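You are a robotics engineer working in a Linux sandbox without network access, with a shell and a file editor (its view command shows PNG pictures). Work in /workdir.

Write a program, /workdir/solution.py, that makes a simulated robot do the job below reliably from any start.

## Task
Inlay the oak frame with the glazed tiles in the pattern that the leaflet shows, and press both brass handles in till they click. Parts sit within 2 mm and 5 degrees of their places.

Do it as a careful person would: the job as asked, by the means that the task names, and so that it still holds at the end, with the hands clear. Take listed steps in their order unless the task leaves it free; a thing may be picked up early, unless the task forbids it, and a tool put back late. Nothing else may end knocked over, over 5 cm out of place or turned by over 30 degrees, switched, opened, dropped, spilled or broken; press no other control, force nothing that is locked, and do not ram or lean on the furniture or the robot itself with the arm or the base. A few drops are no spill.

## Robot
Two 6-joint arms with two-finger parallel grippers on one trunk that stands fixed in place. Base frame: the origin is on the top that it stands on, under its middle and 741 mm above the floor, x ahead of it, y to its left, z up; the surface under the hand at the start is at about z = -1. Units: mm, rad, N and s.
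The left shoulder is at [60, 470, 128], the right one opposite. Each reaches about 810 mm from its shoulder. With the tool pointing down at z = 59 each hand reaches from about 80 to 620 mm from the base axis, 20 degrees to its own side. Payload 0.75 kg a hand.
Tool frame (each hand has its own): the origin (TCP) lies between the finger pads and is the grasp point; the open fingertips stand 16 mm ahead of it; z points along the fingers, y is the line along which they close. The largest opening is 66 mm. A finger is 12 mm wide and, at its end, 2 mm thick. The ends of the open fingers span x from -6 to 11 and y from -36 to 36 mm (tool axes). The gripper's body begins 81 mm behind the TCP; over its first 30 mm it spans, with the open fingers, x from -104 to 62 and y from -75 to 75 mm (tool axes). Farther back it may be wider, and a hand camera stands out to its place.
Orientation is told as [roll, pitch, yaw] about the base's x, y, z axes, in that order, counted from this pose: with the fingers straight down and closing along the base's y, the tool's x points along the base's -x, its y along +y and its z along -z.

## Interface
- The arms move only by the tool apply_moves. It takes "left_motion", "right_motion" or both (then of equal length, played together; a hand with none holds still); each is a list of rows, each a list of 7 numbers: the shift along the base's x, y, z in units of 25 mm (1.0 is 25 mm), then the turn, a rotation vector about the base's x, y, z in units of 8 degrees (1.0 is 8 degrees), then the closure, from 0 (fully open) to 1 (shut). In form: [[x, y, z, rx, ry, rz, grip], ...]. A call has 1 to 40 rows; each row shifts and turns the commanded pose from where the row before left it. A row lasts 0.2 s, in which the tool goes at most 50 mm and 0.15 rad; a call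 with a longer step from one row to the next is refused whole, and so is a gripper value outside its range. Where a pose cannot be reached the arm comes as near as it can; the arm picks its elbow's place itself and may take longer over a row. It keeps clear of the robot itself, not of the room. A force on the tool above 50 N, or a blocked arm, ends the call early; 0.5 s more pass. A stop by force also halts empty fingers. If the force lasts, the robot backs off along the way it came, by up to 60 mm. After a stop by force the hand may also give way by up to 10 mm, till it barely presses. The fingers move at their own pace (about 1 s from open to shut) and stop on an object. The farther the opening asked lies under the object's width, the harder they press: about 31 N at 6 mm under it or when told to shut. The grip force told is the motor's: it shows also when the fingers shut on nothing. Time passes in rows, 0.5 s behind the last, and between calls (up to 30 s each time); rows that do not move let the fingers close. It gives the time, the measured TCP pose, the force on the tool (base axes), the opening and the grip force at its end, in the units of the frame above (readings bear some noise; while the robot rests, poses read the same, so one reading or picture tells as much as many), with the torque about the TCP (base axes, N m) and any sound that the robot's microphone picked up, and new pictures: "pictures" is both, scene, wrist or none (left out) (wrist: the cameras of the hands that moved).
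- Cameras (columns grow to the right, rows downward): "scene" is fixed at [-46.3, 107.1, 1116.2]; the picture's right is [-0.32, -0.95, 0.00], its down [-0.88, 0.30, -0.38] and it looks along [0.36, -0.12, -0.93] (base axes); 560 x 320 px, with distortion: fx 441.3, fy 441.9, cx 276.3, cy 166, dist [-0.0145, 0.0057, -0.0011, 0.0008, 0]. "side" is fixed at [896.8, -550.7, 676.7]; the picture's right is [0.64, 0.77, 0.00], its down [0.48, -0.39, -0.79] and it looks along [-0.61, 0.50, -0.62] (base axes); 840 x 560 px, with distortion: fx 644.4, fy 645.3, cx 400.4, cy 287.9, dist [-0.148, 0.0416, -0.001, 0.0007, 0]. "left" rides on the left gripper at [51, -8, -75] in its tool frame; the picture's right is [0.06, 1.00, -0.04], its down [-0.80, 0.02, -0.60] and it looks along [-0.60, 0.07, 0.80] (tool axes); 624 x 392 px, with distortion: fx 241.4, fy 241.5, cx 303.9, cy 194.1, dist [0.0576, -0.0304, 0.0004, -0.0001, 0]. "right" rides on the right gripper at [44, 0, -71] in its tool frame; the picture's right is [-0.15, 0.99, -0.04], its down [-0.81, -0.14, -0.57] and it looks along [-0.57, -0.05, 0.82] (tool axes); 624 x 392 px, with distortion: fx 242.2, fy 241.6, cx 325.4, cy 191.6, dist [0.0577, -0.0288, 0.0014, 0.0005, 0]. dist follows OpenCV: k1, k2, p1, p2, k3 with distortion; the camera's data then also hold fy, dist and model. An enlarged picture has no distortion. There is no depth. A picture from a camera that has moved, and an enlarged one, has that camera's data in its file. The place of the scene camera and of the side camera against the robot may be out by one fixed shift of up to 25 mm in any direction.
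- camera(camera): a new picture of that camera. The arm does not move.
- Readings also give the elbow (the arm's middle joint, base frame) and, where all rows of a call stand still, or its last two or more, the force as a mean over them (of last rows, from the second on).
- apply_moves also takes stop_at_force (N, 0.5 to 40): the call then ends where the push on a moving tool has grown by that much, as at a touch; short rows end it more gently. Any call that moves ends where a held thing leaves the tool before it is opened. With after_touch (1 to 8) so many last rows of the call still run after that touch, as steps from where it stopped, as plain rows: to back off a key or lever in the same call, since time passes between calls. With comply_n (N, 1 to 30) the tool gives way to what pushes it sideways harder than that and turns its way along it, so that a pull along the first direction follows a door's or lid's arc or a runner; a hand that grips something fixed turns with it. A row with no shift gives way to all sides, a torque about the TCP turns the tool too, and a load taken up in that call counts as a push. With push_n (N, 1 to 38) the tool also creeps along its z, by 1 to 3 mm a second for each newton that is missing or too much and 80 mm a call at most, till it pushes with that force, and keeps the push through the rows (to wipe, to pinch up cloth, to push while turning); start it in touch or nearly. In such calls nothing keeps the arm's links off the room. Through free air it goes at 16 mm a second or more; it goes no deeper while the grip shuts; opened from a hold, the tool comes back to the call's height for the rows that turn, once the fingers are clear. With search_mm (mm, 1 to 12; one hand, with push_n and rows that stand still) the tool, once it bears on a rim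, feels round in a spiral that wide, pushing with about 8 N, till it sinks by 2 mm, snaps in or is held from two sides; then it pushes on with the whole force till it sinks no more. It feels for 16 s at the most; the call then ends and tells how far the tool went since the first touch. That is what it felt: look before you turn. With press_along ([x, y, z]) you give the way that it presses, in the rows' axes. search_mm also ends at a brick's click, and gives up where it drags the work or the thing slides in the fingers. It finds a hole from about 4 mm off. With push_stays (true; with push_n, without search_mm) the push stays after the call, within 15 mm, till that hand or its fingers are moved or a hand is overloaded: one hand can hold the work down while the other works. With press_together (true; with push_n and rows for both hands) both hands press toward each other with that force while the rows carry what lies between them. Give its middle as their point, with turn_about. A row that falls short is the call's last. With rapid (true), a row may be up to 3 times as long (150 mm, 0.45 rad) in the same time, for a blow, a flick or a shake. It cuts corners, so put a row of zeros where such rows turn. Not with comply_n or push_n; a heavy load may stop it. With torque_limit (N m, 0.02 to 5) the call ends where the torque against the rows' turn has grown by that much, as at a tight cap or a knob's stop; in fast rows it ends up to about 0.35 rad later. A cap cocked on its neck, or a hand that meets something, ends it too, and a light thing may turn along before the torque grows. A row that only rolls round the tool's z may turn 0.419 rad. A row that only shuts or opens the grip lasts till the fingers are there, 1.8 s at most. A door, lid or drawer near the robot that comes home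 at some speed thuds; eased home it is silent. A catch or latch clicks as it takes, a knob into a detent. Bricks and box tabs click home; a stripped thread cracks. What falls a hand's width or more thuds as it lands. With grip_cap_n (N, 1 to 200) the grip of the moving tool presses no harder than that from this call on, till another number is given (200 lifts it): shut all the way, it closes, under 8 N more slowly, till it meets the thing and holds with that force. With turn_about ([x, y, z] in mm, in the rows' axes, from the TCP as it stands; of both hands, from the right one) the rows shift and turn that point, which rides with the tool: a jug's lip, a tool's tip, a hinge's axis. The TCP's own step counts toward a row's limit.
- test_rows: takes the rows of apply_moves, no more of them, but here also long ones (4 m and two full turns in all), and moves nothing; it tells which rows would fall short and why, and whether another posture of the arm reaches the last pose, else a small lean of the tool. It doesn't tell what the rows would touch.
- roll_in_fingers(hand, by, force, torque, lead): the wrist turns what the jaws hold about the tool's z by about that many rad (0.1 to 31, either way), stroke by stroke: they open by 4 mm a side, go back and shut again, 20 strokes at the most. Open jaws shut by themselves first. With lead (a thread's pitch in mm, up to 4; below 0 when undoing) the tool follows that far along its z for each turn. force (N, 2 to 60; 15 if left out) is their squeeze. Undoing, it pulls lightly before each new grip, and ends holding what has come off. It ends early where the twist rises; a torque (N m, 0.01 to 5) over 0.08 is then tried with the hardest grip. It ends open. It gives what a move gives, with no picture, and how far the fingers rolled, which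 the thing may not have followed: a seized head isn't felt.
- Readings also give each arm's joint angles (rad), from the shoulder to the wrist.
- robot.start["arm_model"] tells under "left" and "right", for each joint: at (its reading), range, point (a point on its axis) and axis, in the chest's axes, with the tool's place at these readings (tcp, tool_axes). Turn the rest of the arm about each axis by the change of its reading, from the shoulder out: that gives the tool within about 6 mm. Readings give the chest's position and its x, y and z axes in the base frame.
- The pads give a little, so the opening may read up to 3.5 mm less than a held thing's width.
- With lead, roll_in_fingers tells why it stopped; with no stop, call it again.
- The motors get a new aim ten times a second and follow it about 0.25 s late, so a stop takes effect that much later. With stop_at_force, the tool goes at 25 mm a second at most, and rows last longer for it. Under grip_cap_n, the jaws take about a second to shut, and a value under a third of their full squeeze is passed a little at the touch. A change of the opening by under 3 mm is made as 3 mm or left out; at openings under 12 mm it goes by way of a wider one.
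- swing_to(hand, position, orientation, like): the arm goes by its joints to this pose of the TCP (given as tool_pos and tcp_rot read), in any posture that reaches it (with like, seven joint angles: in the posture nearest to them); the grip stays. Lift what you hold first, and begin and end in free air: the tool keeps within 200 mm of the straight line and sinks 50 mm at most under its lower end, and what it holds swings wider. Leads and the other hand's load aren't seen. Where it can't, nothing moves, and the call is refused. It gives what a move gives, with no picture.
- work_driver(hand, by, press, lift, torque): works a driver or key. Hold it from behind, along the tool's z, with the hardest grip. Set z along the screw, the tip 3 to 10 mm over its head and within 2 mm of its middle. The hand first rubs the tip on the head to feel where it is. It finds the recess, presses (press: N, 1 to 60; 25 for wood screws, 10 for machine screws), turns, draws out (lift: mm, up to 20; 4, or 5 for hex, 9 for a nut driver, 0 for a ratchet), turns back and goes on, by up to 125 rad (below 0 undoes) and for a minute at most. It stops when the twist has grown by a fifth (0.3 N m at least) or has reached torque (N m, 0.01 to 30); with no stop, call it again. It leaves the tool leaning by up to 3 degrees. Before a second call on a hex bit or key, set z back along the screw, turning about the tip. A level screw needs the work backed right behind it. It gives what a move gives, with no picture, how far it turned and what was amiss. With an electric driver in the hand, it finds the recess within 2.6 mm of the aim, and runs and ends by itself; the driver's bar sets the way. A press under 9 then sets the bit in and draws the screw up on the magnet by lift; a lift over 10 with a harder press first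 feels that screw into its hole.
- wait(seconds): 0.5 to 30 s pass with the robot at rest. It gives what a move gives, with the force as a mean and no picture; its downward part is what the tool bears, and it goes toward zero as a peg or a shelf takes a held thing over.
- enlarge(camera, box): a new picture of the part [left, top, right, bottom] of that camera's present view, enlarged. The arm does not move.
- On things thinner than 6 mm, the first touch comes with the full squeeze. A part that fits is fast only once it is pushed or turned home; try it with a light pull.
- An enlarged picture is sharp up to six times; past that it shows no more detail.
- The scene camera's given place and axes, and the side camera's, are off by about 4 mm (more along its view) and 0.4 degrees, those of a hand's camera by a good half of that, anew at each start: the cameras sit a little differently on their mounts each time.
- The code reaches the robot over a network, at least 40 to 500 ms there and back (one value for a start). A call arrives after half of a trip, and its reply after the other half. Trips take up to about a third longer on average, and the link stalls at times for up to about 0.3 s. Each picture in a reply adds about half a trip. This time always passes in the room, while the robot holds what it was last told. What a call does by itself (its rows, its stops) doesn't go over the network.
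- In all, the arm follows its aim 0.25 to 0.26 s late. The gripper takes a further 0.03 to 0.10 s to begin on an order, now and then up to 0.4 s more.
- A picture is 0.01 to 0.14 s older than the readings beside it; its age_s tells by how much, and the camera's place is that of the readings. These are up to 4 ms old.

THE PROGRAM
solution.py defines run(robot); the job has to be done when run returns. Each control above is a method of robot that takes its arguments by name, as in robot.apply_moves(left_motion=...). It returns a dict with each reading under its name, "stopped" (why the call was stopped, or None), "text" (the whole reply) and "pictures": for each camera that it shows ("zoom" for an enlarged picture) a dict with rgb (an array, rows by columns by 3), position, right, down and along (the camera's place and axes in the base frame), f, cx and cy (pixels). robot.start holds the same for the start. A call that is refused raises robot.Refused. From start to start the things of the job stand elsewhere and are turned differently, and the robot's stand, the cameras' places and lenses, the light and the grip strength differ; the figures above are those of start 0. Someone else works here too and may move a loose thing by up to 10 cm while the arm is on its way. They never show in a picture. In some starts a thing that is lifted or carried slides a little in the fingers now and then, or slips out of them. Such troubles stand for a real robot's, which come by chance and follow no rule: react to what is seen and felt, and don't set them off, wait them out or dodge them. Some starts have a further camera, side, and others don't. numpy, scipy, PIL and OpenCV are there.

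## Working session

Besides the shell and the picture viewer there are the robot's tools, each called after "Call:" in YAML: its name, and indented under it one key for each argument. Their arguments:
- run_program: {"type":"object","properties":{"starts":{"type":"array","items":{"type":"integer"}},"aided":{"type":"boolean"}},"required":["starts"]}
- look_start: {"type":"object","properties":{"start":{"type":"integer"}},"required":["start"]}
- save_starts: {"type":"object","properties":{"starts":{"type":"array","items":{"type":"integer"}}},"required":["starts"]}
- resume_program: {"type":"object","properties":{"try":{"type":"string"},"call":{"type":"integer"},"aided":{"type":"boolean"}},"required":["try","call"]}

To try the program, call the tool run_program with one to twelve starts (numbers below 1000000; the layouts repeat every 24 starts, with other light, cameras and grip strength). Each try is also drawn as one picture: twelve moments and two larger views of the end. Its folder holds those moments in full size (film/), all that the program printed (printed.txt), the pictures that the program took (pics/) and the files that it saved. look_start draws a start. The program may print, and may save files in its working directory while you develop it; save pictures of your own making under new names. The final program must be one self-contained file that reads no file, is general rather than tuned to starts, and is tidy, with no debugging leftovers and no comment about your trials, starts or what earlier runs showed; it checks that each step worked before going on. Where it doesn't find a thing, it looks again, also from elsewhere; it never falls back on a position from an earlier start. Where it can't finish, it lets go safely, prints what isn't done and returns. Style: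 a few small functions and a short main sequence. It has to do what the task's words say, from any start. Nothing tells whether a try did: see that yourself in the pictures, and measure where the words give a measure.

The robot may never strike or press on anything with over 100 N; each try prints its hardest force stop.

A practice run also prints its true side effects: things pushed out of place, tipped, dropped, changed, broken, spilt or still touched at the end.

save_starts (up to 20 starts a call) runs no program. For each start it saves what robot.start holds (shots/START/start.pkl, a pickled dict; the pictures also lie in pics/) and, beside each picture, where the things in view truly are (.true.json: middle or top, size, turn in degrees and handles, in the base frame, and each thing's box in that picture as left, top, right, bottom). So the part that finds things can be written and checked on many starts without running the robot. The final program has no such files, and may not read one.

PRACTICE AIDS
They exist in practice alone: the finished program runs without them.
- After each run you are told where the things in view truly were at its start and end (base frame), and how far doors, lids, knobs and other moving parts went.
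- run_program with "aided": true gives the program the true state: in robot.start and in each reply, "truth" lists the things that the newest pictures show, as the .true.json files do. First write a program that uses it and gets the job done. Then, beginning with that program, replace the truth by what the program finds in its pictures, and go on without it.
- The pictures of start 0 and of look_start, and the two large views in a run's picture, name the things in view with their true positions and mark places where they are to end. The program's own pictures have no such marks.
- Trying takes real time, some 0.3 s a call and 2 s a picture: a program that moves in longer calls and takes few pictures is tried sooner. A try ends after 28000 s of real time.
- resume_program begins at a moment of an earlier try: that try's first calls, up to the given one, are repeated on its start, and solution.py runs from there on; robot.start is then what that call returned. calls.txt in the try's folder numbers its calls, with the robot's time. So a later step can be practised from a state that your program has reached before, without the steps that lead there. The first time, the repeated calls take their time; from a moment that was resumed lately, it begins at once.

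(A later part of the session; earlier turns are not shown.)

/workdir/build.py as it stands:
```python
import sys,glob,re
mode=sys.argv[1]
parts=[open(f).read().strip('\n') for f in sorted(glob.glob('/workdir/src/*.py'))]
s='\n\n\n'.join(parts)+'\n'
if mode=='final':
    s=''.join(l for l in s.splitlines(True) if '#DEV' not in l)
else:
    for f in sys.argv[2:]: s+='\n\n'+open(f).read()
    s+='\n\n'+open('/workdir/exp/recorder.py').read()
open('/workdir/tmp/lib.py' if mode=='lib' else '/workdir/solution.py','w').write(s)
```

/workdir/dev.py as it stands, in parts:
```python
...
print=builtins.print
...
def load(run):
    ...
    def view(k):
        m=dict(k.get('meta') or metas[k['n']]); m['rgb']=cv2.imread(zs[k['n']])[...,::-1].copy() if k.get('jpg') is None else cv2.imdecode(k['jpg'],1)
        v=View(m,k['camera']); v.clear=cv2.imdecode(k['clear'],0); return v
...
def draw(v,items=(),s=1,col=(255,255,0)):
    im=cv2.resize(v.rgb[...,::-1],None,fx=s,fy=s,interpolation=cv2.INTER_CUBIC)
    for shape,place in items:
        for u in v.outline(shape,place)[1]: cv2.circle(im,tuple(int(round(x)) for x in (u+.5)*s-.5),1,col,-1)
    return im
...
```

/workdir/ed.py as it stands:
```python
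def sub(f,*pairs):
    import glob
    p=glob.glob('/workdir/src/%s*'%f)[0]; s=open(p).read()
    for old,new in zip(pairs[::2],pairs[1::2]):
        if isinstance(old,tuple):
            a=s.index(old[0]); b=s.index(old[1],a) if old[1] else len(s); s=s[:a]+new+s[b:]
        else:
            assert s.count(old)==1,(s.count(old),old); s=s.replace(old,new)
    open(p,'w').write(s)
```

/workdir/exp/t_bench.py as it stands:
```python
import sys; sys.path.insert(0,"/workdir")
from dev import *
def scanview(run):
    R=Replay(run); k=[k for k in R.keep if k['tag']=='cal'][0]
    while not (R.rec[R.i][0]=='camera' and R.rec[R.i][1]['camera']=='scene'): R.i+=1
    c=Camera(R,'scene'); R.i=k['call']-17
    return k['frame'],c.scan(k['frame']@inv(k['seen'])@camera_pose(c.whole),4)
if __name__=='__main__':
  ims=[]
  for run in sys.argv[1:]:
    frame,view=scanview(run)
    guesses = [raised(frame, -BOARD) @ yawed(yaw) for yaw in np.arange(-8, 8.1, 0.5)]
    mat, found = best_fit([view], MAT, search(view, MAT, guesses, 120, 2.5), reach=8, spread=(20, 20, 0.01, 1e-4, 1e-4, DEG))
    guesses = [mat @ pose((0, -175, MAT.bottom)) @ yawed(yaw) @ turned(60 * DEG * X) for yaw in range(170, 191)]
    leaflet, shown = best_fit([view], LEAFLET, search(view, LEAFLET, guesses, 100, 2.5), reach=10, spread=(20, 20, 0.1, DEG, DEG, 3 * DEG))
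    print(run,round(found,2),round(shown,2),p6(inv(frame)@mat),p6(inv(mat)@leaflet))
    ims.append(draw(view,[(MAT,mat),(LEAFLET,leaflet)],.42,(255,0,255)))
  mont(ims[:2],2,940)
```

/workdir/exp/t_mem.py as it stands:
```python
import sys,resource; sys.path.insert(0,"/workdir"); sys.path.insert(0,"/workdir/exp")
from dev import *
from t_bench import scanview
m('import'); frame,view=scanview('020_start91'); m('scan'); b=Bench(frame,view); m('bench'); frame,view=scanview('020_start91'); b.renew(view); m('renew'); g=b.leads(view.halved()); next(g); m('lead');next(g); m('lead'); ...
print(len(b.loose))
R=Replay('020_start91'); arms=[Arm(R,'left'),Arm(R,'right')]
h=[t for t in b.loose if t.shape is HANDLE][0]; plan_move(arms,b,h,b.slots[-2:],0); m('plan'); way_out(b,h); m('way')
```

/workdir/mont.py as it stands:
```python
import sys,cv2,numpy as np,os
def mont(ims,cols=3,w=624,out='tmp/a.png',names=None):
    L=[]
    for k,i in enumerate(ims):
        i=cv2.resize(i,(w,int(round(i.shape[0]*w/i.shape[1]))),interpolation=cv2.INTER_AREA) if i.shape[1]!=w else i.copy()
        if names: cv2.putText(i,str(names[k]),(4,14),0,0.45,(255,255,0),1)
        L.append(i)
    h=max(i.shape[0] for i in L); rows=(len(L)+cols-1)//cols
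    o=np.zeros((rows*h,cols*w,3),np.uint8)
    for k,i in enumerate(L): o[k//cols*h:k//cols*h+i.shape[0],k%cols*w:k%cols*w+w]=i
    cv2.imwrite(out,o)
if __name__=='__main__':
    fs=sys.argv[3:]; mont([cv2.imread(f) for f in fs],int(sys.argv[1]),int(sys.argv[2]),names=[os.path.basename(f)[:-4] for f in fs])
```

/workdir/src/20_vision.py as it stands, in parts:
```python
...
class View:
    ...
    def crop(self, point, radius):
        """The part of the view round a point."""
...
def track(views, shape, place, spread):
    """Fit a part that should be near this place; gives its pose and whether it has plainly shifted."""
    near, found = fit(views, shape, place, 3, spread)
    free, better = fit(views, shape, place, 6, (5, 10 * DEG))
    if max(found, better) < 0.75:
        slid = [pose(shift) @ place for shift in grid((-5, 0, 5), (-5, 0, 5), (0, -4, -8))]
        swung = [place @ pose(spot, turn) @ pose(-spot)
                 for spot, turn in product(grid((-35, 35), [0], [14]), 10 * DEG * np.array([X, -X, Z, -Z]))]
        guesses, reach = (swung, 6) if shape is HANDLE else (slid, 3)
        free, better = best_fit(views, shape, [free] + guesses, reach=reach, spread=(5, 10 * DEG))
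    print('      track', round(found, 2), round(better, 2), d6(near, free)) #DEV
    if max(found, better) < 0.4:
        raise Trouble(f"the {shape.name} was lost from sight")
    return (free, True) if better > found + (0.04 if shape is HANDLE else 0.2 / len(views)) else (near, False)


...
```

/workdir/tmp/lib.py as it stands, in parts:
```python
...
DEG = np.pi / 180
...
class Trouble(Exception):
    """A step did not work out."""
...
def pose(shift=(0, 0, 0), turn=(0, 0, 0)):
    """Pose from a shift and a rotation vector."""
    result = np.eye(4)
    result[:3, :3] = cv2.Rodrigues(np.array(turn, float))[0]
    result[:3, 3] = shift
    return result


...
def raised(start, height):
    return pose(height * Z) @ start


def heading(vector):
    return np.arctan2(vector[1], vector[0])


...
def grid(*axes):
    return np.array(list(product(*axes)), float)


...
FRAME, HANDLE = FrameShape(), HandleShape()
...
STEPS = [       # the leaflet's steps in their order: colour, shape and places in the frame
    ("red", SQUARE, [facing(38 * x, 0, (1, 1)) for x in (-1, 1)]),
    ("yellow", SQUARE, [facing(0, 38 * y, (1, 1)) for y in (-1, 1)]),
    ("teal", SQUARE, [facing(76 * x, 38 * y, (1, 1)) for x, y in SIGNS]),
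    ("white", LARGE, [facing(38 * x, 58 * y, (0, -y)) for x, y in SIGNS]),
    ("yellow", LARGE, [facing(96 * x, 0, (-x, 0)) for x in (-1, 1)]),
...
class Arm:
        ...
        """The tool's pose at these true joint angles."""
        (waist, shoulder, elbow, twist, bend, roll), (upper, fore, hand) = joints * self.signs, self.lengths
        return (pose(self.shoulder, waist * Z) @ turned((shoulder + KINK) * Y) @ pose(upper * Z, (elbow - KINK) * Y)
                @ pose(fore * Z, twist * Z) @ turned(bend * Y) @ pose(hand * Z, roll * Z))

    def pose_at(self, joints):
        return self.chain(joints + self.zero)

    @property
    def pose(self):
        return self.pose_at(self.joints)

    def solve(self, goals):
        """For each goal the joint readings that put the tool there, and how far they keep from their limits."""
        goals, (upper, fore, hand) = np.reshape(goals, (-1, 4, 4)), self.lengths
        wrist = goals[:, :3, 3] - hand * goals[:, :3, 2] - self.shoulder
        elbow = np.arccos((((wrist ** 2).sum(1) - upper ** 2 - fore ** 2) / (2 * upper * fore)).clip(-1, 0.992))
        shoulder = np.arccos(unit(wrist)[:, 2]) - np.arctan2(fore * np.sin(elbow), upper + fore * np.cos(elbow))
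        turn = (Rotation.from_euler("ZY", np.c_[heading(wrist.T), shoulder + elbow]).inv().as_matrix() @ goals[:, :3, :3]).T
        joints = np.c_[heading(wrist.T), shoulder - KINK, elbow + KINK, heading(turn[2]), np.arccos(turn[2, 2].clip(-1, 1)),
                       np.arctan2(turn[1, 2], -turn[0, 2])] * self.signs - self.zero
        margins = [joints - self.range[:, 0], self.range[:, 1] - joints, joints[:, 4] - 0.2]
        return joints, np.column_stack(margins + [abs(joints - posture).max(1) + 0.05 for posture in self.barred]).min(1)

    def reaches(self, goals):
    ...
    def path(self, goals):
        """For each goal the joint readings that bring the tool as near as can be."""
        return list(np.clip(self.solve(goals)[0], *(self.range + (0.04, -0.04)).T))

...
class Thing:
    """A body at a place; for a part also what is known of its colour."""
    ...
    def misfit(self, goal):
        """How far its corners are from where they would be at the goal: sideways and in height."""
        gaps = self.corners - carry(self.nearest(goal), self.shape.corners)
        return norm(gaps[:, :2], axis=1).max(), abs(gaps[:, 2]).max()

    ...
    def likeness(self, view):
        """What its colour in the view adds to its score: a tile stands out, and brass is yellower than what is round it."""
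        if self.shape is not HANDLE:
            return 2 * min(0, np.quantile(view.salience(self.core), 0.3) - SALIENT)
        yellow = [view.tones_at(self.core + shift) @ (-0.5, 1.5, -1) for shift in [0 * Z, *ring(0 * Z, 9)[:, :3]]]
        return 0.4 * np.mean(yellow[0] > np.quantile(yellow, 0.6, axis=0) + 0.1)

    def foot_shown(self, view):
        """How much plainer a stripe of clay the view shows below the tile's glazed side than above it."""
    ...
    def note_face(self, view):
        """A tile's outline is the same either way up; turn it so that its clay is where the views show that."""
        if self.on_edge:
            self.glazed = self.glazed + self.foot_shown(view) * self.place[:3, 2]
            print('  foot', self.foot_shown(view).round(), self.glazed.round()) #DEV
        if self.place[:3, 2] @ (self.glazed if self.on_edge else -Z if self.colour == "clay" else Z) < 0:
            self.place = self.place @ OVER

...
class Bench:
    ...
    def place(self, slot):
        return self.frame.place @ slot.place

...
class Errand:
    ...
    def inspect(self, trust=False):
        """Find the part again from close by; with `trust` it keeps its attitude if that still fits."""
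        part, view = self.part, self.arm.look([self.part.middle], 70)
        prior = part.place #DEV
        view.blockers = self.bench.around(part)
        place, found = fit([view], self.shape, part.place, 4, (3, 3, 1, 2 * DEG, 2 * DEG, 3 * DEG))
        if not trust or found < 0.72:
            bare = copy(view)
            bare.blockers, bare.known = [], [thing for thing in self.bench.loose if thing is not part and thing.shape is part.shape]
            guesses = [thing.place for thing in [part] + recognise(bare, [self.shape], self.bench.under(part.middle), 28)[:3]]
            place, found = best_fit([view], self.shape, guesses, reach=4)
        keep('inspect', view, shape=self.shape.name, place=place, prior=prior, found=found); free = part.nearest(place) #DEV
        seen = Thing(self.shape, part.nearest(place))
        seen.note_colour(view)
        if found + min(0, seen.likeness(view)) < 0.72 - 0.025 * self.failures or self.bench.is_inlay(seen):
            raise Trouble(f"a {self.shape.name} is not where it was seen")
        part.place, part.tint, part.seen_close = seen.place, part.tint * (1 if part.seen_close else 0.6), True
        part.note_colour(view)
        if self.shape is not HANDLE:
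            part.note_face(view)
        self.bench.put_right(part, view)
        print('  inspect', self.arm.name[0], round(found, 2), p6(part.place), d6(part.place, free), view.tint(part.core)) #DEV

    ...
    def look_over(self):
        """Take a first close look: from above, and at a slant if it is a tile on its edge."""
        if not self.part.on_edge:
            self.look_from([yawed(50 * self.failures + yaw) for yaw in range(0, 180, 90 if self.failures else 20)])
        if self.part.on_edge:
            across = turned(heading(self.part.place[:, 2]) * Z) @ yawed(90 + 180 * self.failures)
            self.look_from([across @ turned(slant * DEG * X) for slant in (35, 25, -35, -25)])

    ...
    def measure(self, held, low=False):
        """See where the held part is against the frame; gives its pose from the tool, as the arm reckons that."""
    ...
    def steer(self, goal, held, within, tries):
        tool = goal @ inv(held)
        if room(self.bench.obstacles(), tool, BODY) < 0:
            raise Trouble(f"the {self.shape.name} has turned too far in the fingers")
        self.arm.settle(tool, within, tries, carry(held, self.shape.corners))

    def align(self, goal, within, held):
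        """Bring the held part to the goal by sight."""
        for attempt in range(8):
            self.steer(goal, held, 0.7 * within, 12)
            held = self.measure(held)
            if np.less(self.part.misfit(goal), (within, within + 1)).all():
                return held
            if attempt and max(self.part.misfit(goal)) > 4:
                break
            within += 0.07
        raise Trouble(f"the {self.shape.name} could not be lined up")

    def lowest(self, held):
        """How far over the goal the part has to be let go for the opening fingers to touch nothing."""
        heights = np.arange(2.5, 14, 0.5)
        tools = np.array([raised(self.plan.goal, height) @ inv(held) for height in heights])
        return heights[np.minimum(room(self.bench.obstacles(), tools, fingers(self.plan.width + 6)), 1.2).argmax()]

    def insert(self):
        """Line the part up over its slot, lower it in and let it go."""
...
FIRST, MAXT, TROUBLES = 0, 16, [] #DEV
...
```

```bash
cd /workdir && python3 - <<'E'
from ed import sub
sub('20', "[pose(shift) @ place for shift in grid((-5, 0, 5), (-5, 0, 5), (0, -4, -8))]", "[raised(place, -drop) for drop in (2, 4, 6, 8)]")
sub('80', ('    def align','    def lowest'), '''    def align(self, goal, within, held):
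        """Bring the held part to the goal by sight."""
        misses = []
        while len(misses) < 8 and sum(miss > 4 for miss in misses) < 2:
            self.steer(goal, held, 0.7 * within, 12)
            held = self.measure(held)
            if np.less(self.part.misfit(goal), (within, within + 1)).all():
                return held
            misses.append(max(self.part.misfit(goal)))
            within += 0.07
        raise Trouble(f"the {self.shape.name} could not be lined up")

''')
E
cat > exp/t_hlike.py <<'E'
import sys,re; sys.path.insert(0,"/workdir")
from dev import *
R=[]
for d in sorted(glob.glob('/workdir/runs/02[0123]_*')):
    if not os.path.exists(d+'/rec.pkl'): continue
    run=d[14:]; st,rec,K,view=load(run)
    for k in K:
        if k['tag']=='inspect' and k['shape']=='handle' and 'found' in k:
            v=view(k); t=Thing(HANDLE,k['place']); R.append((k['found'],t.likeness(v),run,k['call'],draw(v.crop(t.middle,55),[(HANDLE,t.place)],200/v.crop(t.middle,55).size[0])[:200]))
print(len(R)); R=[r for r in R if r[0]<0.78 or r[1]<0.22]; R.sort(key=lambda r:r[0]+r[1])
mont([r[4] for r in R[:40]],8,200,names=['%s %d %.2f %.2f'%(r[2][-3:],r[3],r[0],r[1]) for r in R[:40]])
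E
OMP_NUM_THREADS=1 python3 exp/t_hlike.py
```

```text
267
```

View /workdir/tmp/a.png

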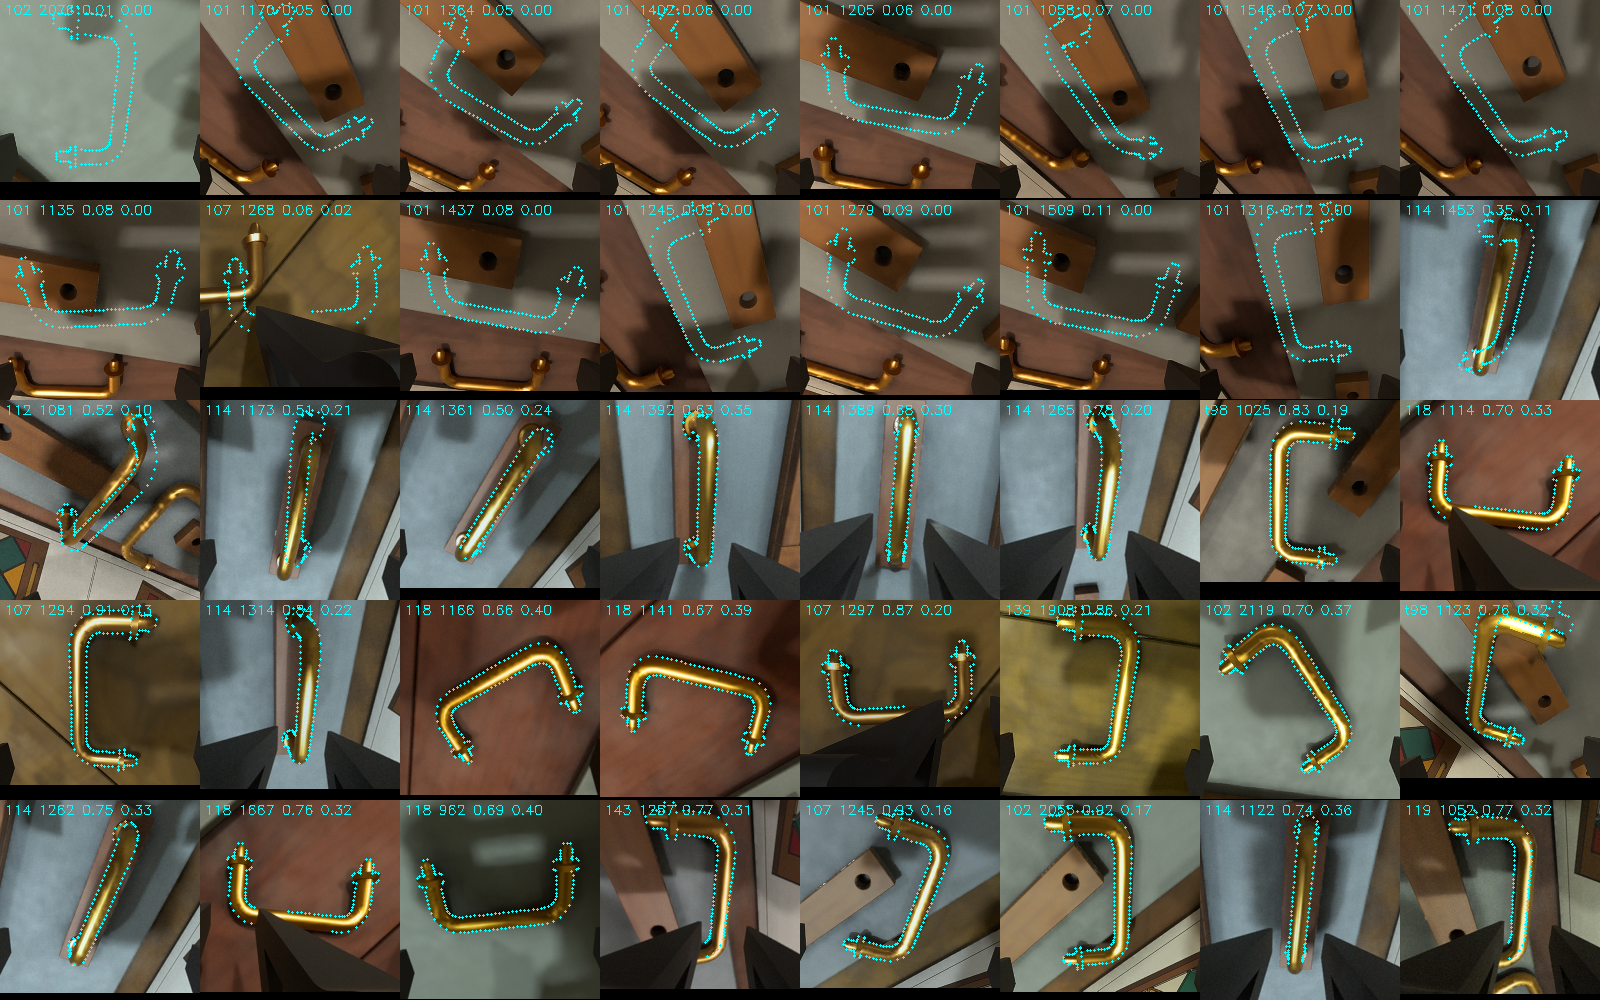

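```bash
cd /workdir && cat src/00_head.py src/10_shapes.py
```

```text
"""Inlay the oak frame with the glazed tiles and press both brass handles in.

Lengths are in mm, angles in rad, poses are 4 x 4 matrices in the base frame.
"""
from collections import namedtuple
from copy import copy
from itertools import chain, islice, product

import cv2
import numpy as np
from scipy.optimize import least_squares
from scipy.spatial import ConvexHull
from scipy.spatial.transform import Rotation

X, Y, Z = np.eye(3)
DEG = np.pi / 180
inv, norm = np.linalg.inv, np.linalg.norm


class Trouble(Exception):
    """A step did not work out."""


# ---------------------------------------------------------------- poses

def pose(shift=(0, 0, 0), turn=(0, 0, 0)):
    """Pose from a shift and a rotation vector."""
    result = np.eye(4)
    result[:3, :3] = cv2.Rodrigues(np.array(turn, float))[0]
    result[:3, 3] = shift
    return result


def turned(turn):
    return pose(turn=turn)


def yawed(degrees):
    return turned(degrees * DEG * Z)


def carry(by, points):
    return np.asarray(points, float) @ by[:3, :3].T + by[:3, 3]


def moved(start, change):
    """The pose shifted by change[:3] and turned about its own origin by change[3:]."""
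    result = turned(change[3:]) @ start
    result[:3, 3] = start[:3, 3] + change[:3]
    return result


def between(start, end):
    """The change, as `moved` takes it, that leads from one pose to the other."""
    turn = Rotation.from_matrix(end[:3, :3] @ start[:3, :3].T).as_rotvec()
    return np.concatenate([end[:3, 3] - start[:3, 3], turn])


def raised(start, height):
    return pose(height * Z) @ start


def heading(vector):
    return np.arctan2(vector[1], vector[0])


def unit(vectors):
    return vectors / np.maximum(norm(vectors, axis=-1, keepdims=True), 1e-9)


def grid(*axes):
    return np.array(list(product(*axes)), float)


DOWN = turned(np.pi * Y)
# ---------------------------------------------------------------- the kit's shapes

PITCH = 76.0                                    # diagonal of a square pocket
INNER, OUTER = (113.1, 75.2), (147.0, 88.7)     # half sizes of the frame's rim
RIM, BOARD = 8.9, 9.1                           # rim over the frame's floor, floor over the mat
HOLE = (133.0, 35.0)
RIB = np.array([(-0.9, 0), (-0.9, 3.1), (0, 4.6), (0.9, 3.1), (0.9, 0)])     # cross section
THICK = 13.0                                    # of a tile
OVER = pose(14.8 * Z, np.pi * Y)                # turns a tile over so that its glazed sides stay where they are
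TUBE, BAR, PIN = 4.35, 28.2, 8.0                # a handle's radius, bar over collars, pin length
TIP = np.array([3.3, 0.0, 16])                  # middle of the fingertips in the tool frame


def line(start, end, spacing=3.0, margin=2.0):
    """Samples of a straight edge: rows of point and direction."""
    start, end = np.array(start, float), np.array(end, float)
    length, way = norm(end - start), unit(end - start)
    steps = np.linspace(margin, length - margin, max(2, int(length / spacing)))
    return np.c_[start + np.outer(steps, way), np.tile(way, (len(steps), 1))]


def ring(centre, radius, count=16):
    """Samples of a level circle."""
    angles = np.linspace(0, 2 * np.pi, count, endpoint=False)
    spokes = np.c_[np.cos(angles), np.sin(angles), 0 * angles]
    return np.c_[centre + radius * spokes, np.cross(Z, spokes)]


def sides(outline):
    """Start, end and outward normal of each side of an anticlockwise outline."""
    points = np.c_[outline, np.zeros(len(outline))]
    return [(a, b, np.cross(unit(b - a), Z)) for a, b in zip(points, np.roll(points, -1, 0))]


def rectangle(half):
    return np.array([(1, 1), (-1, 1), (-1, -1), (1, -1)]) * np.array(half, float)


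def pinches(spots, depth=0.0):
    """Tool poses, widths and costs of grasps that come down each spot's z, `depth` past it, and close along its y."""
    grasps = [(at @ turned(lean * DEG * Y) @ yawed(flip) @ DOWN @ pose(depth * Z - TIP), width, cost + (lean / 15) ** 2)
              for (at, width, cost), lean, flip in product(spots, range(-32, 33, 8), (0, 180))]
    return map(np.array, zip(*grasps))


class Shape:
    """A body made of convex pieces, each given by its corners."""
    twins = [yawed(0), yawed(180)]      # turns that leave it as it was
    attitudes = ()                      # groups of ways in which it may lie, the usual one first
    rests = ()                          # how it can lie on even ground
    stops = ()                          # how it may be set down at each stop on its way, the last one first

    def __init__(self, *pieces):
        self.pieces, self.corners = pieces, np.vstack(pieces)
        self.middle = self.corners.mean(0)
        self.planes = [np.unique(ConvexHull(piece).equations.round(5), axis=0).T for piece in pieces]

    def distance(self, points):
        return np.min([(points @ planes[:3] + planes[3]).max(-1) for planes in self.planes], axis=0)

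    def hides(self, points, eye):
        """Which of the points the body keeps from the eye."""
        hidden = False
        for planes in self.planes:
            outside, nearing = points @ planes[:3] + planes[3] - 0.4, unit(points - eye) @ planes[:3] + 1e-9
            enter = np.where(nearing > 0, outside / nearing, 3).max(1)
            hidden |= enter < np.where(nearing < 0, outside / nearing, 999).min(1)
        return hidden


class Prism(Shape):
    """An upright body on an anticlockwise outline, maybe on a foot and with a bevel round its top."""

    def __init__(self, outline, bottom, top, spacing=3.0, foot=0.0, bevel=0.0):
        super().__init__(np.array([(*corner, height) for corner in outline for height in (bottom, top)]))
        self.sides, self.bottom, self.top = sides(outline), bottom, top
        self.core = np.array([0.6 * top * Z + share * a for a, _, _ in self.sides for share in np.linspace(0.15, 0.78, 8)])
        low, high = bottom + foot, top - bevel
        self.rims = []                  # for each side: upper edge, lower edge, both as one double edge, the foot's edge
        for a, b, out in self.sides:
            rim = np.pad(line(a - out * bevel / 2, b - out * bevel / 2, spacing, 2.5), ((0, 0), (0, 1)))
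            self.rims.append([rim + (0, 0, z, 0, 0, 0, drop) for z, drop in ((high, 0), (low, 0), (high, low - high))]
                             + [rim[1:-1] + (*(bottom * Z - 0.4 * foot * out), 0, 0, 0, 0)])

    def edges(self, eye):
        """Samples of the edges seen from the eye. A side that looks narrow gives a double edge."""
        facing = [(eye - a) @ out / norm(eye) for a, _, out in self.sides]
        result = [np.zeros((0, 7))]
        for index, (upper, lower, double, sole) in enumerate(self.rims):
            narrow = abs(facing[index]) < 0.5 * abs(unit(eye)[2])
            if facing[index] > 0:
                faint = eye[2] > self.top and norm(eye) > 700           # from afar, glaze against glaze doesn't show
                result += [double] if narrow else [lower] if faint else [lower, upper]
                result += [sole] * int(0 < unit(eye)[2] < 0.4 * facing[index])
            else:
                result += [upper] * int(eye[2] > self.top) + [lower if narrow else sole] * int(eye[2] < self.bottom)
            if facing[index] * facing[index - 1] < 0:
                corner, after, _ = self.sides[index]
                corner = corner + unit(after - corner) + unit(self.sides[index - 1][0] - corner)       # it is cut off
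                heights = np.linspace(self.bottom + 4, self.top - 2, int(11 - 11 * unit(eye)[2] ** 2))
                result.append([*corner, *Z, 0] + np.outer(heights, np.eye(7)[2]))
        return np.vstack(result)


class TileShape(Prism):
    """A tile; its origin is on its underside, midway between the places where it is gripped.

    A triangle has its long side along x and its right angle toward +y.
    """
    sure = 0.87                         # the score from which a sighting is beyond doubt
    depth = 6.2                         # how far the fingertips reach down its sides
    play = 0.4, 0.4, 0.4, 0.15 * DEG, 0.15 * DEG, 0.4 * DEG         # doubt about its pose in the fingers

    def __init__(self, name, width, turns):
        tall = width + 1.2              # a triangle's height with its cut corner
        triangle = np.array([(tall, 0), (0, tall), (-tall, 0)]) - (0, width / 2)
        super().__init__(rectangle([width / 2] * 2) if turns == 4 else triangle, 0, THICK, width / 20, 2.2, 0.4)
        self.name, self.twins = name, [yawed(yaw) for yaw in range(0, 360, 360 // turns)]
        leaning = [turned(lean * DEG * yawed(yaw)[:3, 0]) for lean, yaw in product((18, 36), range(0, 360 // turns, 45))]
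        self.attitudes = [np.eye(4)], leaning, self.tipped(90)
        self.rests = [np.eye(4), OVER] + self.tipped(90)
        self.stops = [np.eye(4)], [np.eye(4)] + self.tipped(43), [turned(side * 90 * DEG * Y) for side in (-1, 1)]
        spots = [(face @ raised(twin, THICK - self.depth), width, 0) for face in (np.eye(4), OVER) for twin in self.twins[:2]]
        for a, b, out in self.sides:
            at = np.eye(4)
            at[:3] = np.c_[unit(a - b), Z, -out, self.middle + ((a - self.middle) @ out - 11) * out]
            spots.append((at, THICK, 0))
        self.grasps, self.widths, self.costs = pinches(spots)

    def tipped(self, degrees):
        """Its attitudes when tipped up so far on each of its sides."""
        return [turned(degrees * DEG * np.cross(Z, out)) for _, _, out in self.sides]


class HandleShape(Shape):
    """A handle; its origin is midway between the collars' undersides, x runs along the bar, z up."""
    name, sure, depth, play = "handle", 1.15, 7.0, np.repeat([1.0, 1.5 * DEG], 3)
    attitudes = [[turned(roll * DEG * X) for roll in rolls] for rolls in ([95], [50, 72, 120], [0, 25])]
    rests, stops = attitudes[0], attitudes[:1] * 2

    def __init__(self):
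        tube = (-TUBE, TUBE)
        super().__init__(grid((-34, 34), tube, tube) + BAR * Z,
                         *[grid(tube, tube, (-PIN, BAR)) + x * X for x in (-35, 35)])
        bend = np.linspace(0.1, 1.47, 6)
        half = np.vstack([line((0, 0, BAR), (24, 0, BAR), 2.4, 1.2), line((35, 0, 6), (35, 0, 17), 2, 1),
                          [(24 + 11 * np.sin(a), 0, 17 + 11 * np.cos(a), np.cos(a), 0, -np.sin(a)) for a in bend],
                          line((35, 0, -1), (35, 0, -5.5), 1, 0)])
        self.spine = np.vstack([half, half * (-1, 1, 1, -1, 1, 1)])
        self.radii = np.where(self.spine[:, 2:3] > 0, TUBE, 2.95)
        self.discs = [(np.array((x, 0, z)), ring((x, 0, z), radius, count), face) for x in (-35, 35)
                      for z, radius, count, face in ((0, 6.5, 14, -1), (3, 6.5, 14, 1), (-PIN, 1.7, 5, -1))]
        self.corners = np.vstack([self.edges(1000 * way)[::2, :3] for way in (Y, Z, Y - Z, -Y - Z)])
        self.core = self.spine[self.spine[:, 2] > 0, :3]
        spots = [(pose((x, 0, BAR), roll * DEG * X), abs(x) / 7) for x in (0, -14, 14) for roll in range(-144, 145, 16)]
        spots += [(pose((x, 0, 10.3), 90 * DEG * Y) @ turned((side + roll) * DEG * X), 6 + abs(roll) / 4)
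                  for x, side, roll in product((-35, 35), (-90, 90), (-16, 0, 16))]
        self.grasps, self.widths, self.costs = pinches([(at, 2 * TUBE, cost) for at, cost in spots], self.depth)

    def edges(self, eye):
        aside = self.radii * unit(np.cross(self.spine[:, 3:], eye - self.spine[:, :3]))
        result = [self.spine + side * np.c_[aside, 0 * aside] for side in (-1, 1)]
        for centre, rim, face in self.discs:
            sight = eye - centre
            result.append(rim[((rim[:, :3] - centre) @ sight > 0) != (face * sight[2] > 0)])
        result, spine = np.vstack(result), self.spine[:, :3] - eye
        passing = (spine ** 2).sum(1) - (unit(result[:, :3] - eye) @ spine.T) ** 2
        return result[(passing > 0.7 * self.radii.T ** 2).all(1)]


class FrameShape(Shape):
    """The frame; its origin is the middle of its floor, x runs along its length."""

    def __init__(self):
        inner, outer = sides(rectangle(INNER)), sides(rectangle(OUTER))
        super().__init__(Prism(rectangle(INNER), -BOARD, 0).corners,
                         *[np.array([corner + z * Z for corner in (*within[:2], *without[:2]) for z in (-BOARD, RIM)])
                           for within, without in zip(inner, outer)])
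        self.rim = np.vstack([ring((x, y, RIM), 3.35) for x, y in rectangle(HOLE)]
                             + [line(a + RIM * Z, b + RIM * Z) for a, b, _ in inner + outer])
        self.ribs = [(line(a, b, 5, 6), out) for centre in grid((-1, 0, 1), (-0.5, 0.5))
                     for a, b, out in sides(PITCH * (centre + [(0.5, 0), (0, 0.5), (-0.5, 0), (0, -0.5)]))]
        self.core = grid((-123, 123), range(-80, 81, 10), [RIM])

    def edges(self, eye):
        ribs = []
        for rib, out in self.ribs:
            across = RIB @ (1, (rib[0, :3] - eye) @ out / eye[2])
            ribs += [rib + [*(side * out + height * Z), 0, 0, 0] for side, height in RIB[[across.argmin(), across.argmax()]]]
        ribs = np.vstack(ribs)
        sight = eye - ribs[:, :3]
        at_rim = ribs[:, :2] + sight[:, :2] * (RIM - ribs[:, 2:3]) / sight[:, 2:]
        return np.vstack([self.rim, ribs[(abs(at_rim) + 1 < INNER).all(1)]])


FRAME, HANDLE = FrameShape(), HandleShape()
SQUARE = TileShape("square", 50, 4)
LARGE = TileShape("large triangle", 32.4, 1)
SMALL = TileShape("small triangle", 21.4, 1)
STRIP = Prism(rectangle((48, 11)), 0, 7.6)      # a handle's wooden holder
MAT = Prism(rectangle((450, 150)), -12, 0, 8)
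TABLE = Shape(grid((-2000, 2000), (-2000, 2000), (-500, MAT.bottom)))
LEAFLET = Prism(rectangle((210.5, 150)) + (0, 150), -0.1, 0, 8)
EASEL = Shape(grid((-212, 212), (0, 302), (-200, 0)))       # the leaflet with what is behind it
TRUNK = Shape(*[grid((-140, 163), (y - 103, y + 103), (-20, 80)) for y in (-470, 470)],
              *[Prism(ring((x, y, 0), radius, 8)[:, :2], -20, top).corners for x, y, radius, top in [
                  (0, 0, 60, 75), (0, 0, 30, 250), (60, -470, 78, 200), (60, 470, 78, 200)]])


def facing(x, y, way, z=0):
    return pose((x, y, z), (heading(way) - np.pi / 2) * Z)


SIGNS = list(product((-1, 1), (-1, 1)))
STEPS = [       # the leaflet's steps in their order: colour, shape and places in the frame
    ("red", SQUARE, [facing(38 * x, 0, (1, 1)) for x in (-1, 1)]),
    ("yellow", SQUARE, [facing(0, 38 * y, (1, 1)) for y in (-1, 1)]),
    ("teal", SQUARE, [facing(76 * x, 38 * y, (1, 1)) for x, y in SIGNS]),
    ("white", LARGE, [facing(38 * x, 58 * y, (0, -y)) for x, y in SIGNS]),
    ("yellow", LARGE, [facing(96 * x, 0, (-x, 0)) for x in (-1, 1)]),
    ("red", SMALL, [facing(103.8 * x, 65.8 * y, (x, y)) for x, y in SIGNS]),
    ("brass", HANDLE, [facing(HOLE[0] * x, 0, (x, 0), RIM) for x in (-1, 1)]),
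]
```

```bash
cd /workdir && python3 - <<'E'
from ed import sub
sub('10', '''    sure = 0.87                         # the score from which a sighting is beyond doubt
''','''    face = Z                            # the way across its broad side
    sure = 0.87                         # the score from which a sighting is beyond doubt
    plain = 0.72                        # the share of its edges that a close view has to show
''', '''    name, sure, depth, play = "handle", 1.15, 7.0, np.repeat([1.0, 1.5 * DEG], 3)''',
'''    name, face, sure, plain, depth, play = "handle", Y, 1.15, 0.6, 7.0, np.repeat([1.0, 1.5 * DEG], 3)''')
sub('50', ('    @property\n    def on_edge','    @property\n    def colour'), '''    @property
    def face(self):
        return self.place[:3, :3] @ self.shape.face

    @property
    def on_edge(self):
        return abs(self.face[2]) < 0.5

''', 'self.foot_shown(view) * self.place[:3, 2]', 'self.foot_shown(view) * self.face', 'if self.place[:3, 2] @ (self.glazed', 'if self.face @ (self.glazed')
sub('80', 'if not trust or found < 0.72:', 'if not trust or found < self.shape.plain:', '< 0.72 - 0.025 * self.failures', '< self.shape.plain - 0.025 * self.failures',
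 'heading(self.part.place[:, 2])', 'heading(self.part.face)', 'at a slant if it is a tile on its edge', 'at a slant if it stands on its edge')
E
cat mk.sh; cat exp/t_survey.py; time ./mk.sh 5 '5 slip'
```

```text
#!/bin/bash
cd /workdir
(OMP_NUM_THREADS=1 timeout 550 python3 exp/mock.py ${1:-5} > tmp/m1.txt 2>&1 & OMP_NUM_THREADS=1 timeout 550 python3 exp/mock.py ${2:-5 stand slip} > tmp/m2.txt 2>&1; wait); for f in tmp/m1.txt tmp/m2.txt; do grep -E 'TROUBLE|slid' $f | cut -c1-110 | head -8; echo seated $(grep -c SEAT $f) undone $(grep 'Not done' $f | tr ',' '\n' | grep -cE 'small|handle'); tail -4 $f | grep -vE 'CHECK|Not done' | cut -c1-200; done
import sys; sys.path.insert(0,"/workdir")
from dev import *
import dev
from multiprocessing import Pool
def go(run):
    run,_,call=run.partition(':')
    st,rec,K,view=load(run); fr=K[0]['frame']; S=[k for k in K if k['tag']=='scan']; k=[k for k in S if k['call']>=int(call or 0)][0]; v=view(k); t=time.time()
    n=[0]; r0=recognise
    def spy(*a): n[0]+=1; return r0(*a)
    dev.recognise=spy
    b=Bench(fr,view(S[0]))
    for s,f in zip(b.slots,k.get('filled',[])): s.filled=f
    b.renew(v); b.survey(v); dev.recognise=r0
    O=lambda L:[f"{(t_.colour[0]+t_.shape.name[:2]) if t_.shape is not STRIP else 'st'}{round(t_.score*100)}"+('/%d'%(np.arccos(t_.place[2,2])/DEG) if t_.place[2,2]<.99 else '') for t_ in L]; o=O([t for t in b.loose if t.score<.9 or t.shape is HANDLE])
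    print(run[-3:],n[0],'%.0fs'%(time.time()-t),len(b.loose),[getattr(s,'name','strip') for s in b.missing()],' '.join(sorted(o,key=lambda s:s[1:3]+s[0])),'| DOUBT',' '.join(sorted(set(O([r for r in b.doubtful if r.score>.65])))))
    v.clear[:]=1; v.rgb=draw(v,[(t.shape,t.place) for t in b.loose],col=(255,0,255))[...,::-1]
    return topview(v,fr[2,3],(20,620),(-600,600),.8)
runs=sys.argv[1:]
if len(runs)==1: dev.VERBOSE=1
cv2.setNumThreads(1)
with Pool(2) as p: ims=p.map(go,runs)
mont(ims[:6],min(2,len(ims)),960)
if ims[6:]: mont(ims[6:12],2,960,'tmp/b.png')
seated 0 undone 0
seated 0 undone 0
real	9m10.051s
user	18m5.074s
sys	0m2.124s
```

```bash
cd /workdir && cat exp/mock.py | head -90; OMP_NUM_THREADS=1 timeout -s INT 60 python3 -u exp/mock.py 5 2>&1 | tail -22 | cut -c1-200
```

```text
"""Kinematic mock robot with a flat-shaded renderer: catches crashes and logic slips offline. usage: mock.py FIRST [scenario]"""
import sys; sys.path.insert(0,"/workdir")
from dev import *
import dev
rng=np.random.default_rng(1)
COL=dict(red=(190,40,30),yellow=(240,170,40),teal=(40,120,100),white=(240,230,215),brass=(200,150,40))
class Mock:
    class Refused(Exception): pass
    def __init__(s,run='012_start24',first=0,scen=''):
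        R=Replay('015_start24'); s.start=R.start; s.arms={n:Arm(R,n) for n in('left','right')}; s.scen=scen
        s.pics={n:a.camera.whole for n,a in s.arms.items()}; s.pics['scene']=R.camera()['pictures']['scene']
        s.cmd={n:a.pose for n,a in s.arms.items()}; s.w={n:66. for n in s.arms}; s.held={}; s.t=0; s.n=0
        st,rec,K,view=load(run); s.b=b=Bench(K[0]['frame'],view([k for k in K if k['tag']=='scan'][0]))
        spots=[p for p in grid((220,310,400),(-390,-300,-210,260,345,430))]; s.parts=[]
        for i,sl in enumerate(b.slots):
            xy=spots[(i*7)%18] if i<18 else ((470,-160),(450,225))[i-18]
            at=sl.shape.attitudes[0][0] if not('stand' in scen and i in(14,12)) else sl.shape.tipped(90)[2]
            t=Thing(sl.shape,resting(sl.shape,yawed(rng.uniform(0,360))@at,b.under(np.r_[xy,0]))); t.rgb=COL[sl.colour]; s.parts.append(t)
        for t in b.strips: t.rgb=(170,110,50); s.parts.append(t)
    def reply(s,**k):
        r=dict(stopped=None,t=s.t,text='',pictures={},**k)
        for n,a in s.arms.items():
            r.update({n+'_tool_pos':a.pose[:3,3].round(1).tolist(),n+'_tcp_rot':Rotation.from_matrix((a.pose@DOWN)[:3,:3]).as_euler('xyz').round(3).tolist(),n+'_width':s.w[n],n+'_wrist_force':[0,0,0]})
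        return r
    def wait(s,seconds): return s.reply()
    def camera(s,camera): r=s.reply(); r['pictures']={camera:s.pics[camera]}; return r
    def put(s,n,noise=1):
        a=s.arms[n]; aim=a.solve(s.cmd[n])[0][0]+noise*rng.normal(0,.0008,6); a.joints=np.clip(a.joints,aim+a.sag(aim,1),aim+a.sag(aim,-1))
        if n in s.held: s.held[n][0].place=a.pose@s.held[n][1]
    def swing_to(s,hand,position,orientation,like):
        s.cmd[hand]=pose(position,Rotation.from_euler('xyz',orientation).as_rotvec())@DOWN; s.put(hand); return s.reply()
    def drop(s,n):
        t=s.held.pop(n)[0]; sl=s.b.slot_at(t)
        if sl and t.misfit(s.b.place(sl))[0]<2.5: t.place=raised(t.nearest(s.b.place(sl)),2*(t.shape is HANDLE))
        else:
            at=max((yawed(y)@t.shape.attitudes[0][0]@w for y in range(360) for w in t.shape.twins),key=lambda A:np.trace(A[:3,:3].T@t.place[:3,:3]))
            t.place=resting(t.shape,at,s.b.under(t.middle))
    def apply_moves(s,**kw):
        (key,rows),=kw.items(); n=key[:-7]; a=s.arms[n]; assert 1<=len(rows)<=40; extra={}; s.n+=1
        if 'refuse' in s.scen and s.n%61==0: raise s.Refused('mock')
        for row in rows:
            assert norm(row[:3])*25<=50 and norm(row[3:6])*8*DEG<=.15 and 0<=row[6]<=1,row
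            s.cmd[n]=moved(s.cmd[n],np.array(row[:6])*np.repeat([25,8*DEG],3)); s.put(n,row is rows[-1]); s.t+=.2
        want=66*(1-row[6]); tip=carry(a.pose,TIP+grid((-3,0,3),np.arange(-s.w[n]/2,s.w[n]/2,.1),[-1]).reshape(-1,3))
        if n in s.held and (want>s.w[n] or 'slip' in s.scen and s.n%47==0): s.drop(n); tip=tip[:0]
        if n not in s.held:
            hit=[t for t in s.parts if want<s.w[n] and len(tip) and t.distance(tip).min()<0]; s.w[n]=want
            for t in hit[:1]:
                y=carry(inv(a.pose),tip[t.distance(tip)<0])[:,1]
                if np.ptp(y)>want: s.w[n]=np.ptp(y)-1.2; s.held[n]=t,pose((0,TIP[1]-(y.min()+y.max())/2,0))@inv(a.pose)@t.place
        for t in s.parts:
            if t.shape is HANDLE and s.b.slot_at(t) and want==36 and carry(inv(t.place)@a.pose,TIP)[2]<29 and t.distance(a.pose[:3,3])<20: extra=dict(heard='snap')
        r=s.reply(**extra)
        if 'stop' in s.scen and s.n%53==0: r['stopped']='mock stop'
        return r
    def enlarge(s,camera,box):
        w=s.pics[camera]; H,W=w['rgb'].shape[:2]; assert 0<=box[0]<box[2]<=W and 0<=box[1]<box[3]<=H,box; k=W/(box[2]-box[0])
        cam=camera_pose(w) if camera=='scene' else s.arms[camera].pose@s.arms[camera].mount; eye=cam[:3,3]
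        p=dict(f=w['f']*k,cx=(w['cx']-box[0])*k,cy=(w['cy']-box[1])*k); im=np.full((3*H,3*W,3),(130,85,35),np.uint8)
        def poly(P,c):
            L=carry(inv(cam),P)
            if L[:,2].min()<5:
                A,B=L[L[:,2]>=5],L[L[:,2]<5]; L=np.array([*A]+[u+(v-u)*(u[2]-5)/(u[2]-v[2]) for u in A for v in B])
            if len(L)>2: cv2.fillConvexPoly(im,cv2.convexHull((((L[:,:2]/L[:,2:]*p['f']+(p['cx'],p['cy']))*3-.5)*16).clip(-1e7,1e7).round().astype(np.int32)),tuple(map(float,c)),8,4)
        def prism(t,c):
            poly(t.corners[1::2],c)
            for a_,b_,o in t.shape.sides:
                if (carry(inv(t.place),eye)-a_)@o>0: poly(carry(t.place,[q+z*Z for q in(a_,b_) for z in(t.shape.bottom+2.2*(t.shape.top==13),t.shape.top)]),np.array(c)*(.55+.1*o[0]))
            if carry(inv(t.place),eye)[2]<0: poly(t.corners[::2],(170,90,60))
        b=s.b; prism(b.mat,(140,140,135)); poly(carry(b.furniture[0].place,LEAFLET.corners),(235,225,200)); F=lambda P:carry(b.frame.place,P)
        poly(b.frame.corners,(90,50,25)); poly(F(FRAME.pieces[0][1::2]),(150,90,50))
        for rib,out in FRAME.ribs: poly(F([e[:3]+6*g*e[3:]+u*out+h*Z for e,g in((rib[0],-1),(rib[-1],1)) for u,h in RIB]),(95,50,20))
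        for piece in FRAME.pieces[1:]: poly(F(piece[1::2]),(170,105,60))
        for x,y in rectangle(HOLE): poly(F(ring((x,y,RIM),3.35)[:,:3]),(40,20,10))
        for t in sorted(s.parts,key=lambda t:-norm(t.middle-eye)+20*t.middle[2]):
            if t.shape is not HANDLE: prism(t,t.rgb); continue
            ball=unit(grid(*[(-1,-.4,0,.4,1)]*3))
            for q,r_ in zip(HANDLE.spine,HANDLE.radii): poly(carry(t.place,np.vstack([q[:3]+g*q[3:]+r_*ball for g in(-1,1)])),t.rgb)
            for x in(-35,35): poly(carry(t.place,np.vstack([ring((x,0,z),6.9)[:,:3] for z in(0,2.5)])),np.array(t.rgb)*.7)
        p['rgb']=cv2.resize(im,(W,H),interpolation=cv2.INTER_AREA); cv2.imwrite('/workdir/tmp/mock.jpg',p['rgb'][...,::-1])
        r=s.reply(); r['pictures']={'zoom':p}; return r
if __name__=='__main__':
    dev.FIRST=int(sys.argv[1]); dev.keep=lambda *a,**k: KEEP.__setitem__(slice(None),[{}]); REC.append((0,0,{})); dev.MAXT=12
    m=Mock(scen=' '.join(sys.argv[2:])); t=time.time(); dev._run(m); print('cpu',time.time()-t,'calls',m.n)
right 70 100 True [ 1.17 -0.12  0.7   0.   -0.   -0.  ]
   rms [0.06 0.08 0.1  0.15 0.31 0.13] [-0.15  0.01 -0.04  0.  ]
right 110 130 True [ 0.43 -0.02  0.13  0.   -0.   -0.  ]
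   rms [0.08 0.13 0.09 0.16 0.3  0.14] [-0.08  0.07  0.04  0.  ]
right 70 180 True [ 0.18 -0.23  0.05 -0.   -0.   -0.  ]
   rms [0.08 0.13 0.1  0.15 0.31 0.14] [-0.1   0.05  0.05  0.  ]
frame [318.5  39.3  20.7   0.    0.   88.4]
  renew 1.0 [ 0. -0. -0. -0.  0.  0.]
Traceback (most recent call last):
  File "/workdir/exp/mock.py", line 84, in <module>
    m=Mock(scen=' '.join(sys.argv[2:])); t=time.time(); dev._run(m); print('cpu',time.time()-t,'calls',m.n)
                                                        ~~~~~~~~^^^
  File "<string>", line 1747, in run
  File "<string>", line 1733, in do_steps
  File "<string>", line 1699, in persist
  File "<string>", line 1338, in take_stock
  File "<string>", line 1137, in survey
  File "<string>", line 986, in recognise
  File "<string>", line 501, in search
  File "<string>", line 408, in outline
  File "<string>", line 340, in pixels
KeyboardInterrupt
```

```bash
cd /workdir && ps aux --sort=-%cpu | head -5 | cut -c1-150; free -m; (OMP_NUM_THREADS=1 timeout -s INT 400 python3 -u exp/mock.py 5 2>&1 | while IFS= read -r l; do echo "$SECONDS $l"; done | grep -E 'missing|NEXT|TROUBLE|SEAT|File|Error|cpu|done|frame' | cut -c1-130 | tail -40) & OMP_NUM_THREADS=1 timeout 390 python3 -m cProfile -s tottime exp/t_mem.py 2>&1 | head -25 | cut -c1-150; wait
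```

```text
USER       PID %CPU %MEM    VSZ   RSS TTY      STAT START   TIME COMMAND
root         1  0.5  0.3  67264 14488 ?        S<Ll 02:27   4:00 /process_api --firecracker-init --addr 0.0.0.0:2024 --max-ws-buffer-size 32768 --bloc
root      8211  0.3  0.0      0     0 ?        I    08:18   1:39 [kdamond.0]
643        447  0.0  0.0   7672  1120 ?        Sl   02:27   0:09 line_io_tools/binary_backend --uid 1000 --gid 1000 --startup-timeout 60 --env {"AWS_C
               total        used        free      shared  buff/cache   available
Mem:            3984         397        3320          13         545        3587
Swap:              0           0           0
import 103 103 0.6
scan 192 177 1.4
bench 194 194 1.9
  renew 0.96 [-0.   0.1  0.   0.   0.   0. ]
renew 239 215 3.4
lead 239 216 3.8
lead 239 216 3.8
survey 239 216 110.7
19
  plan 0 right cost 26.5 pick [ 467.7    8.2   20.   -40.6   -7.8 -163.3] [ 0.  -3.  -5.6] put [339.1 140.   53.9  64.    0.   -3.3]
plan 239 216 111.0
way 311 264 111.8
         47820066 function calls (47803811 primitive calls) in 113.090 seconds

   Ordered by: internal time

   ncalls  tottime  percall  cumtime  percall filename:lineno(function)
      371   43.456    0.117   69.587    0.188 <string>:486(search)
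  1614593    7.598    0.000    7.598    0.000 {method 'reduce' of 'numpy.ufunc' objects}
    30092    6.538    0.000   14.226    0.000 <string>:417(slopes)
  1263148    3.315    0.000    7.235    0.000 _linalg.py:2623(norm)
   150460    2.672    0.000    2.672    0.000 {remap}
    66206    2.579    0.000   11.000    0.000 <string>:162(edges)
     2159    2.520    0.001   32.612    0.015 <string>:451(fit)
   280633    2.386    0.000    6.458    0.000 <string>:340(pixels)
47536 frame [318.5  39.3  20.7   0.    0.   88.4]
47651   missing ['square', 'large triangle']
47750   missing ['square', 'large triangle']
47860   missing ['square', 'large triangle']
47916   File "/workdir/exp/mock.py", line 84, in <module>
47916     m=Mock(scen=' '.join(sys.argv[2:])); t=time.time(); dev._run(m); print('cpu',time.time()-t,'calls',m.n)
47916   File "<string>", line 1747, in run
47916   File "<string>", line 1733, in do_steps
47916   File "<string>", line 1699, in persist
47916   File "<string>", line 1344, in take_stock
47916   File "<string>", line 1137, in survey
47916   File "<string>", line 987, in recognise
47916   File "<string>", line 470, in fit
```

```bash
cd /workdir && python3 - <<'E'
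from ed import sub
sub('80', '        STEPS[:FIRST] = [] #DEV\n', '', '    shapes = [shape for _, shape, _ in steps]\n', '    steps = steps[FIRST:] #DEV\n    shapes = [shape for _, shape, _ in steps]\n')
E
head -c 600 exp/t_mem.py; time ./mk.sh 5 '5 slip'
```

```text
import sys,resource; sys.path.insert(0,"/workdir"); sys.path.insert(0,"/workdir/exp")
from dev import *
from t_bench import scanview
m('import'); frame,view=scanview('020_start91'); m('scan'); b=Bench(frame,view); m('bench'); frame,view=scanview('020_start91'); b.renew(view); m('renew'); g=b.leads(view.halved()); next(g); m('lead');next(g); m('lead'); del g; b.survey(view); m('survey')
print(len(b.loose))
R=Replay('020_start91'); arms=[Arm(R,'left'),Arm(seated 8 undone 0
cpu 118.87622022628784 calls 174
TROUBLE the small triangle was lost from sight ['insert', 'align', 'measure', 'track']
seated 8 undone 0
cpu 146.02058148384094 calls 173
real	2m27.678s
user	4m20.339s
sys	0m2.611s
```

```bash
cd /workdir && time OMP_NUM_THREADS=1 python3 exp/t_survey.py 022_start102 022_start103 022_start108 022_start113 022_start116 023_start140 023_start114 023_start139 023_start143 023_start118 2>&1 | grep -v renew | cut -c1-220
```

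```text
102 42 102s 19 ['square'] bha93/94 bha85/74 rsm88/89 | DOUBT bha78 tsq71/23
103 23 30s 20 [] bha94/84 bha124/95 | DOUBT 
116 22 34s 20 [] bha99/64 bha86 rsm80/89 tsq89/15 | DOUBT 
140 42 105s 19 ['small triangle'] bha111/95 bha90 | DOUBT rsm77/84
143 42 106s 19 ['handle'] bha89/94 rsm79/89 rsq89 rsq86/9 tsq86 | DOUBT bha72/95 bha73/113 bha78/54
118 22 31s 20 [] bha108/103 bha106/98 rsq80/14 | DOUBT 
real	6m49.978s
user	11m53.384s
sys	0m0.822s
```

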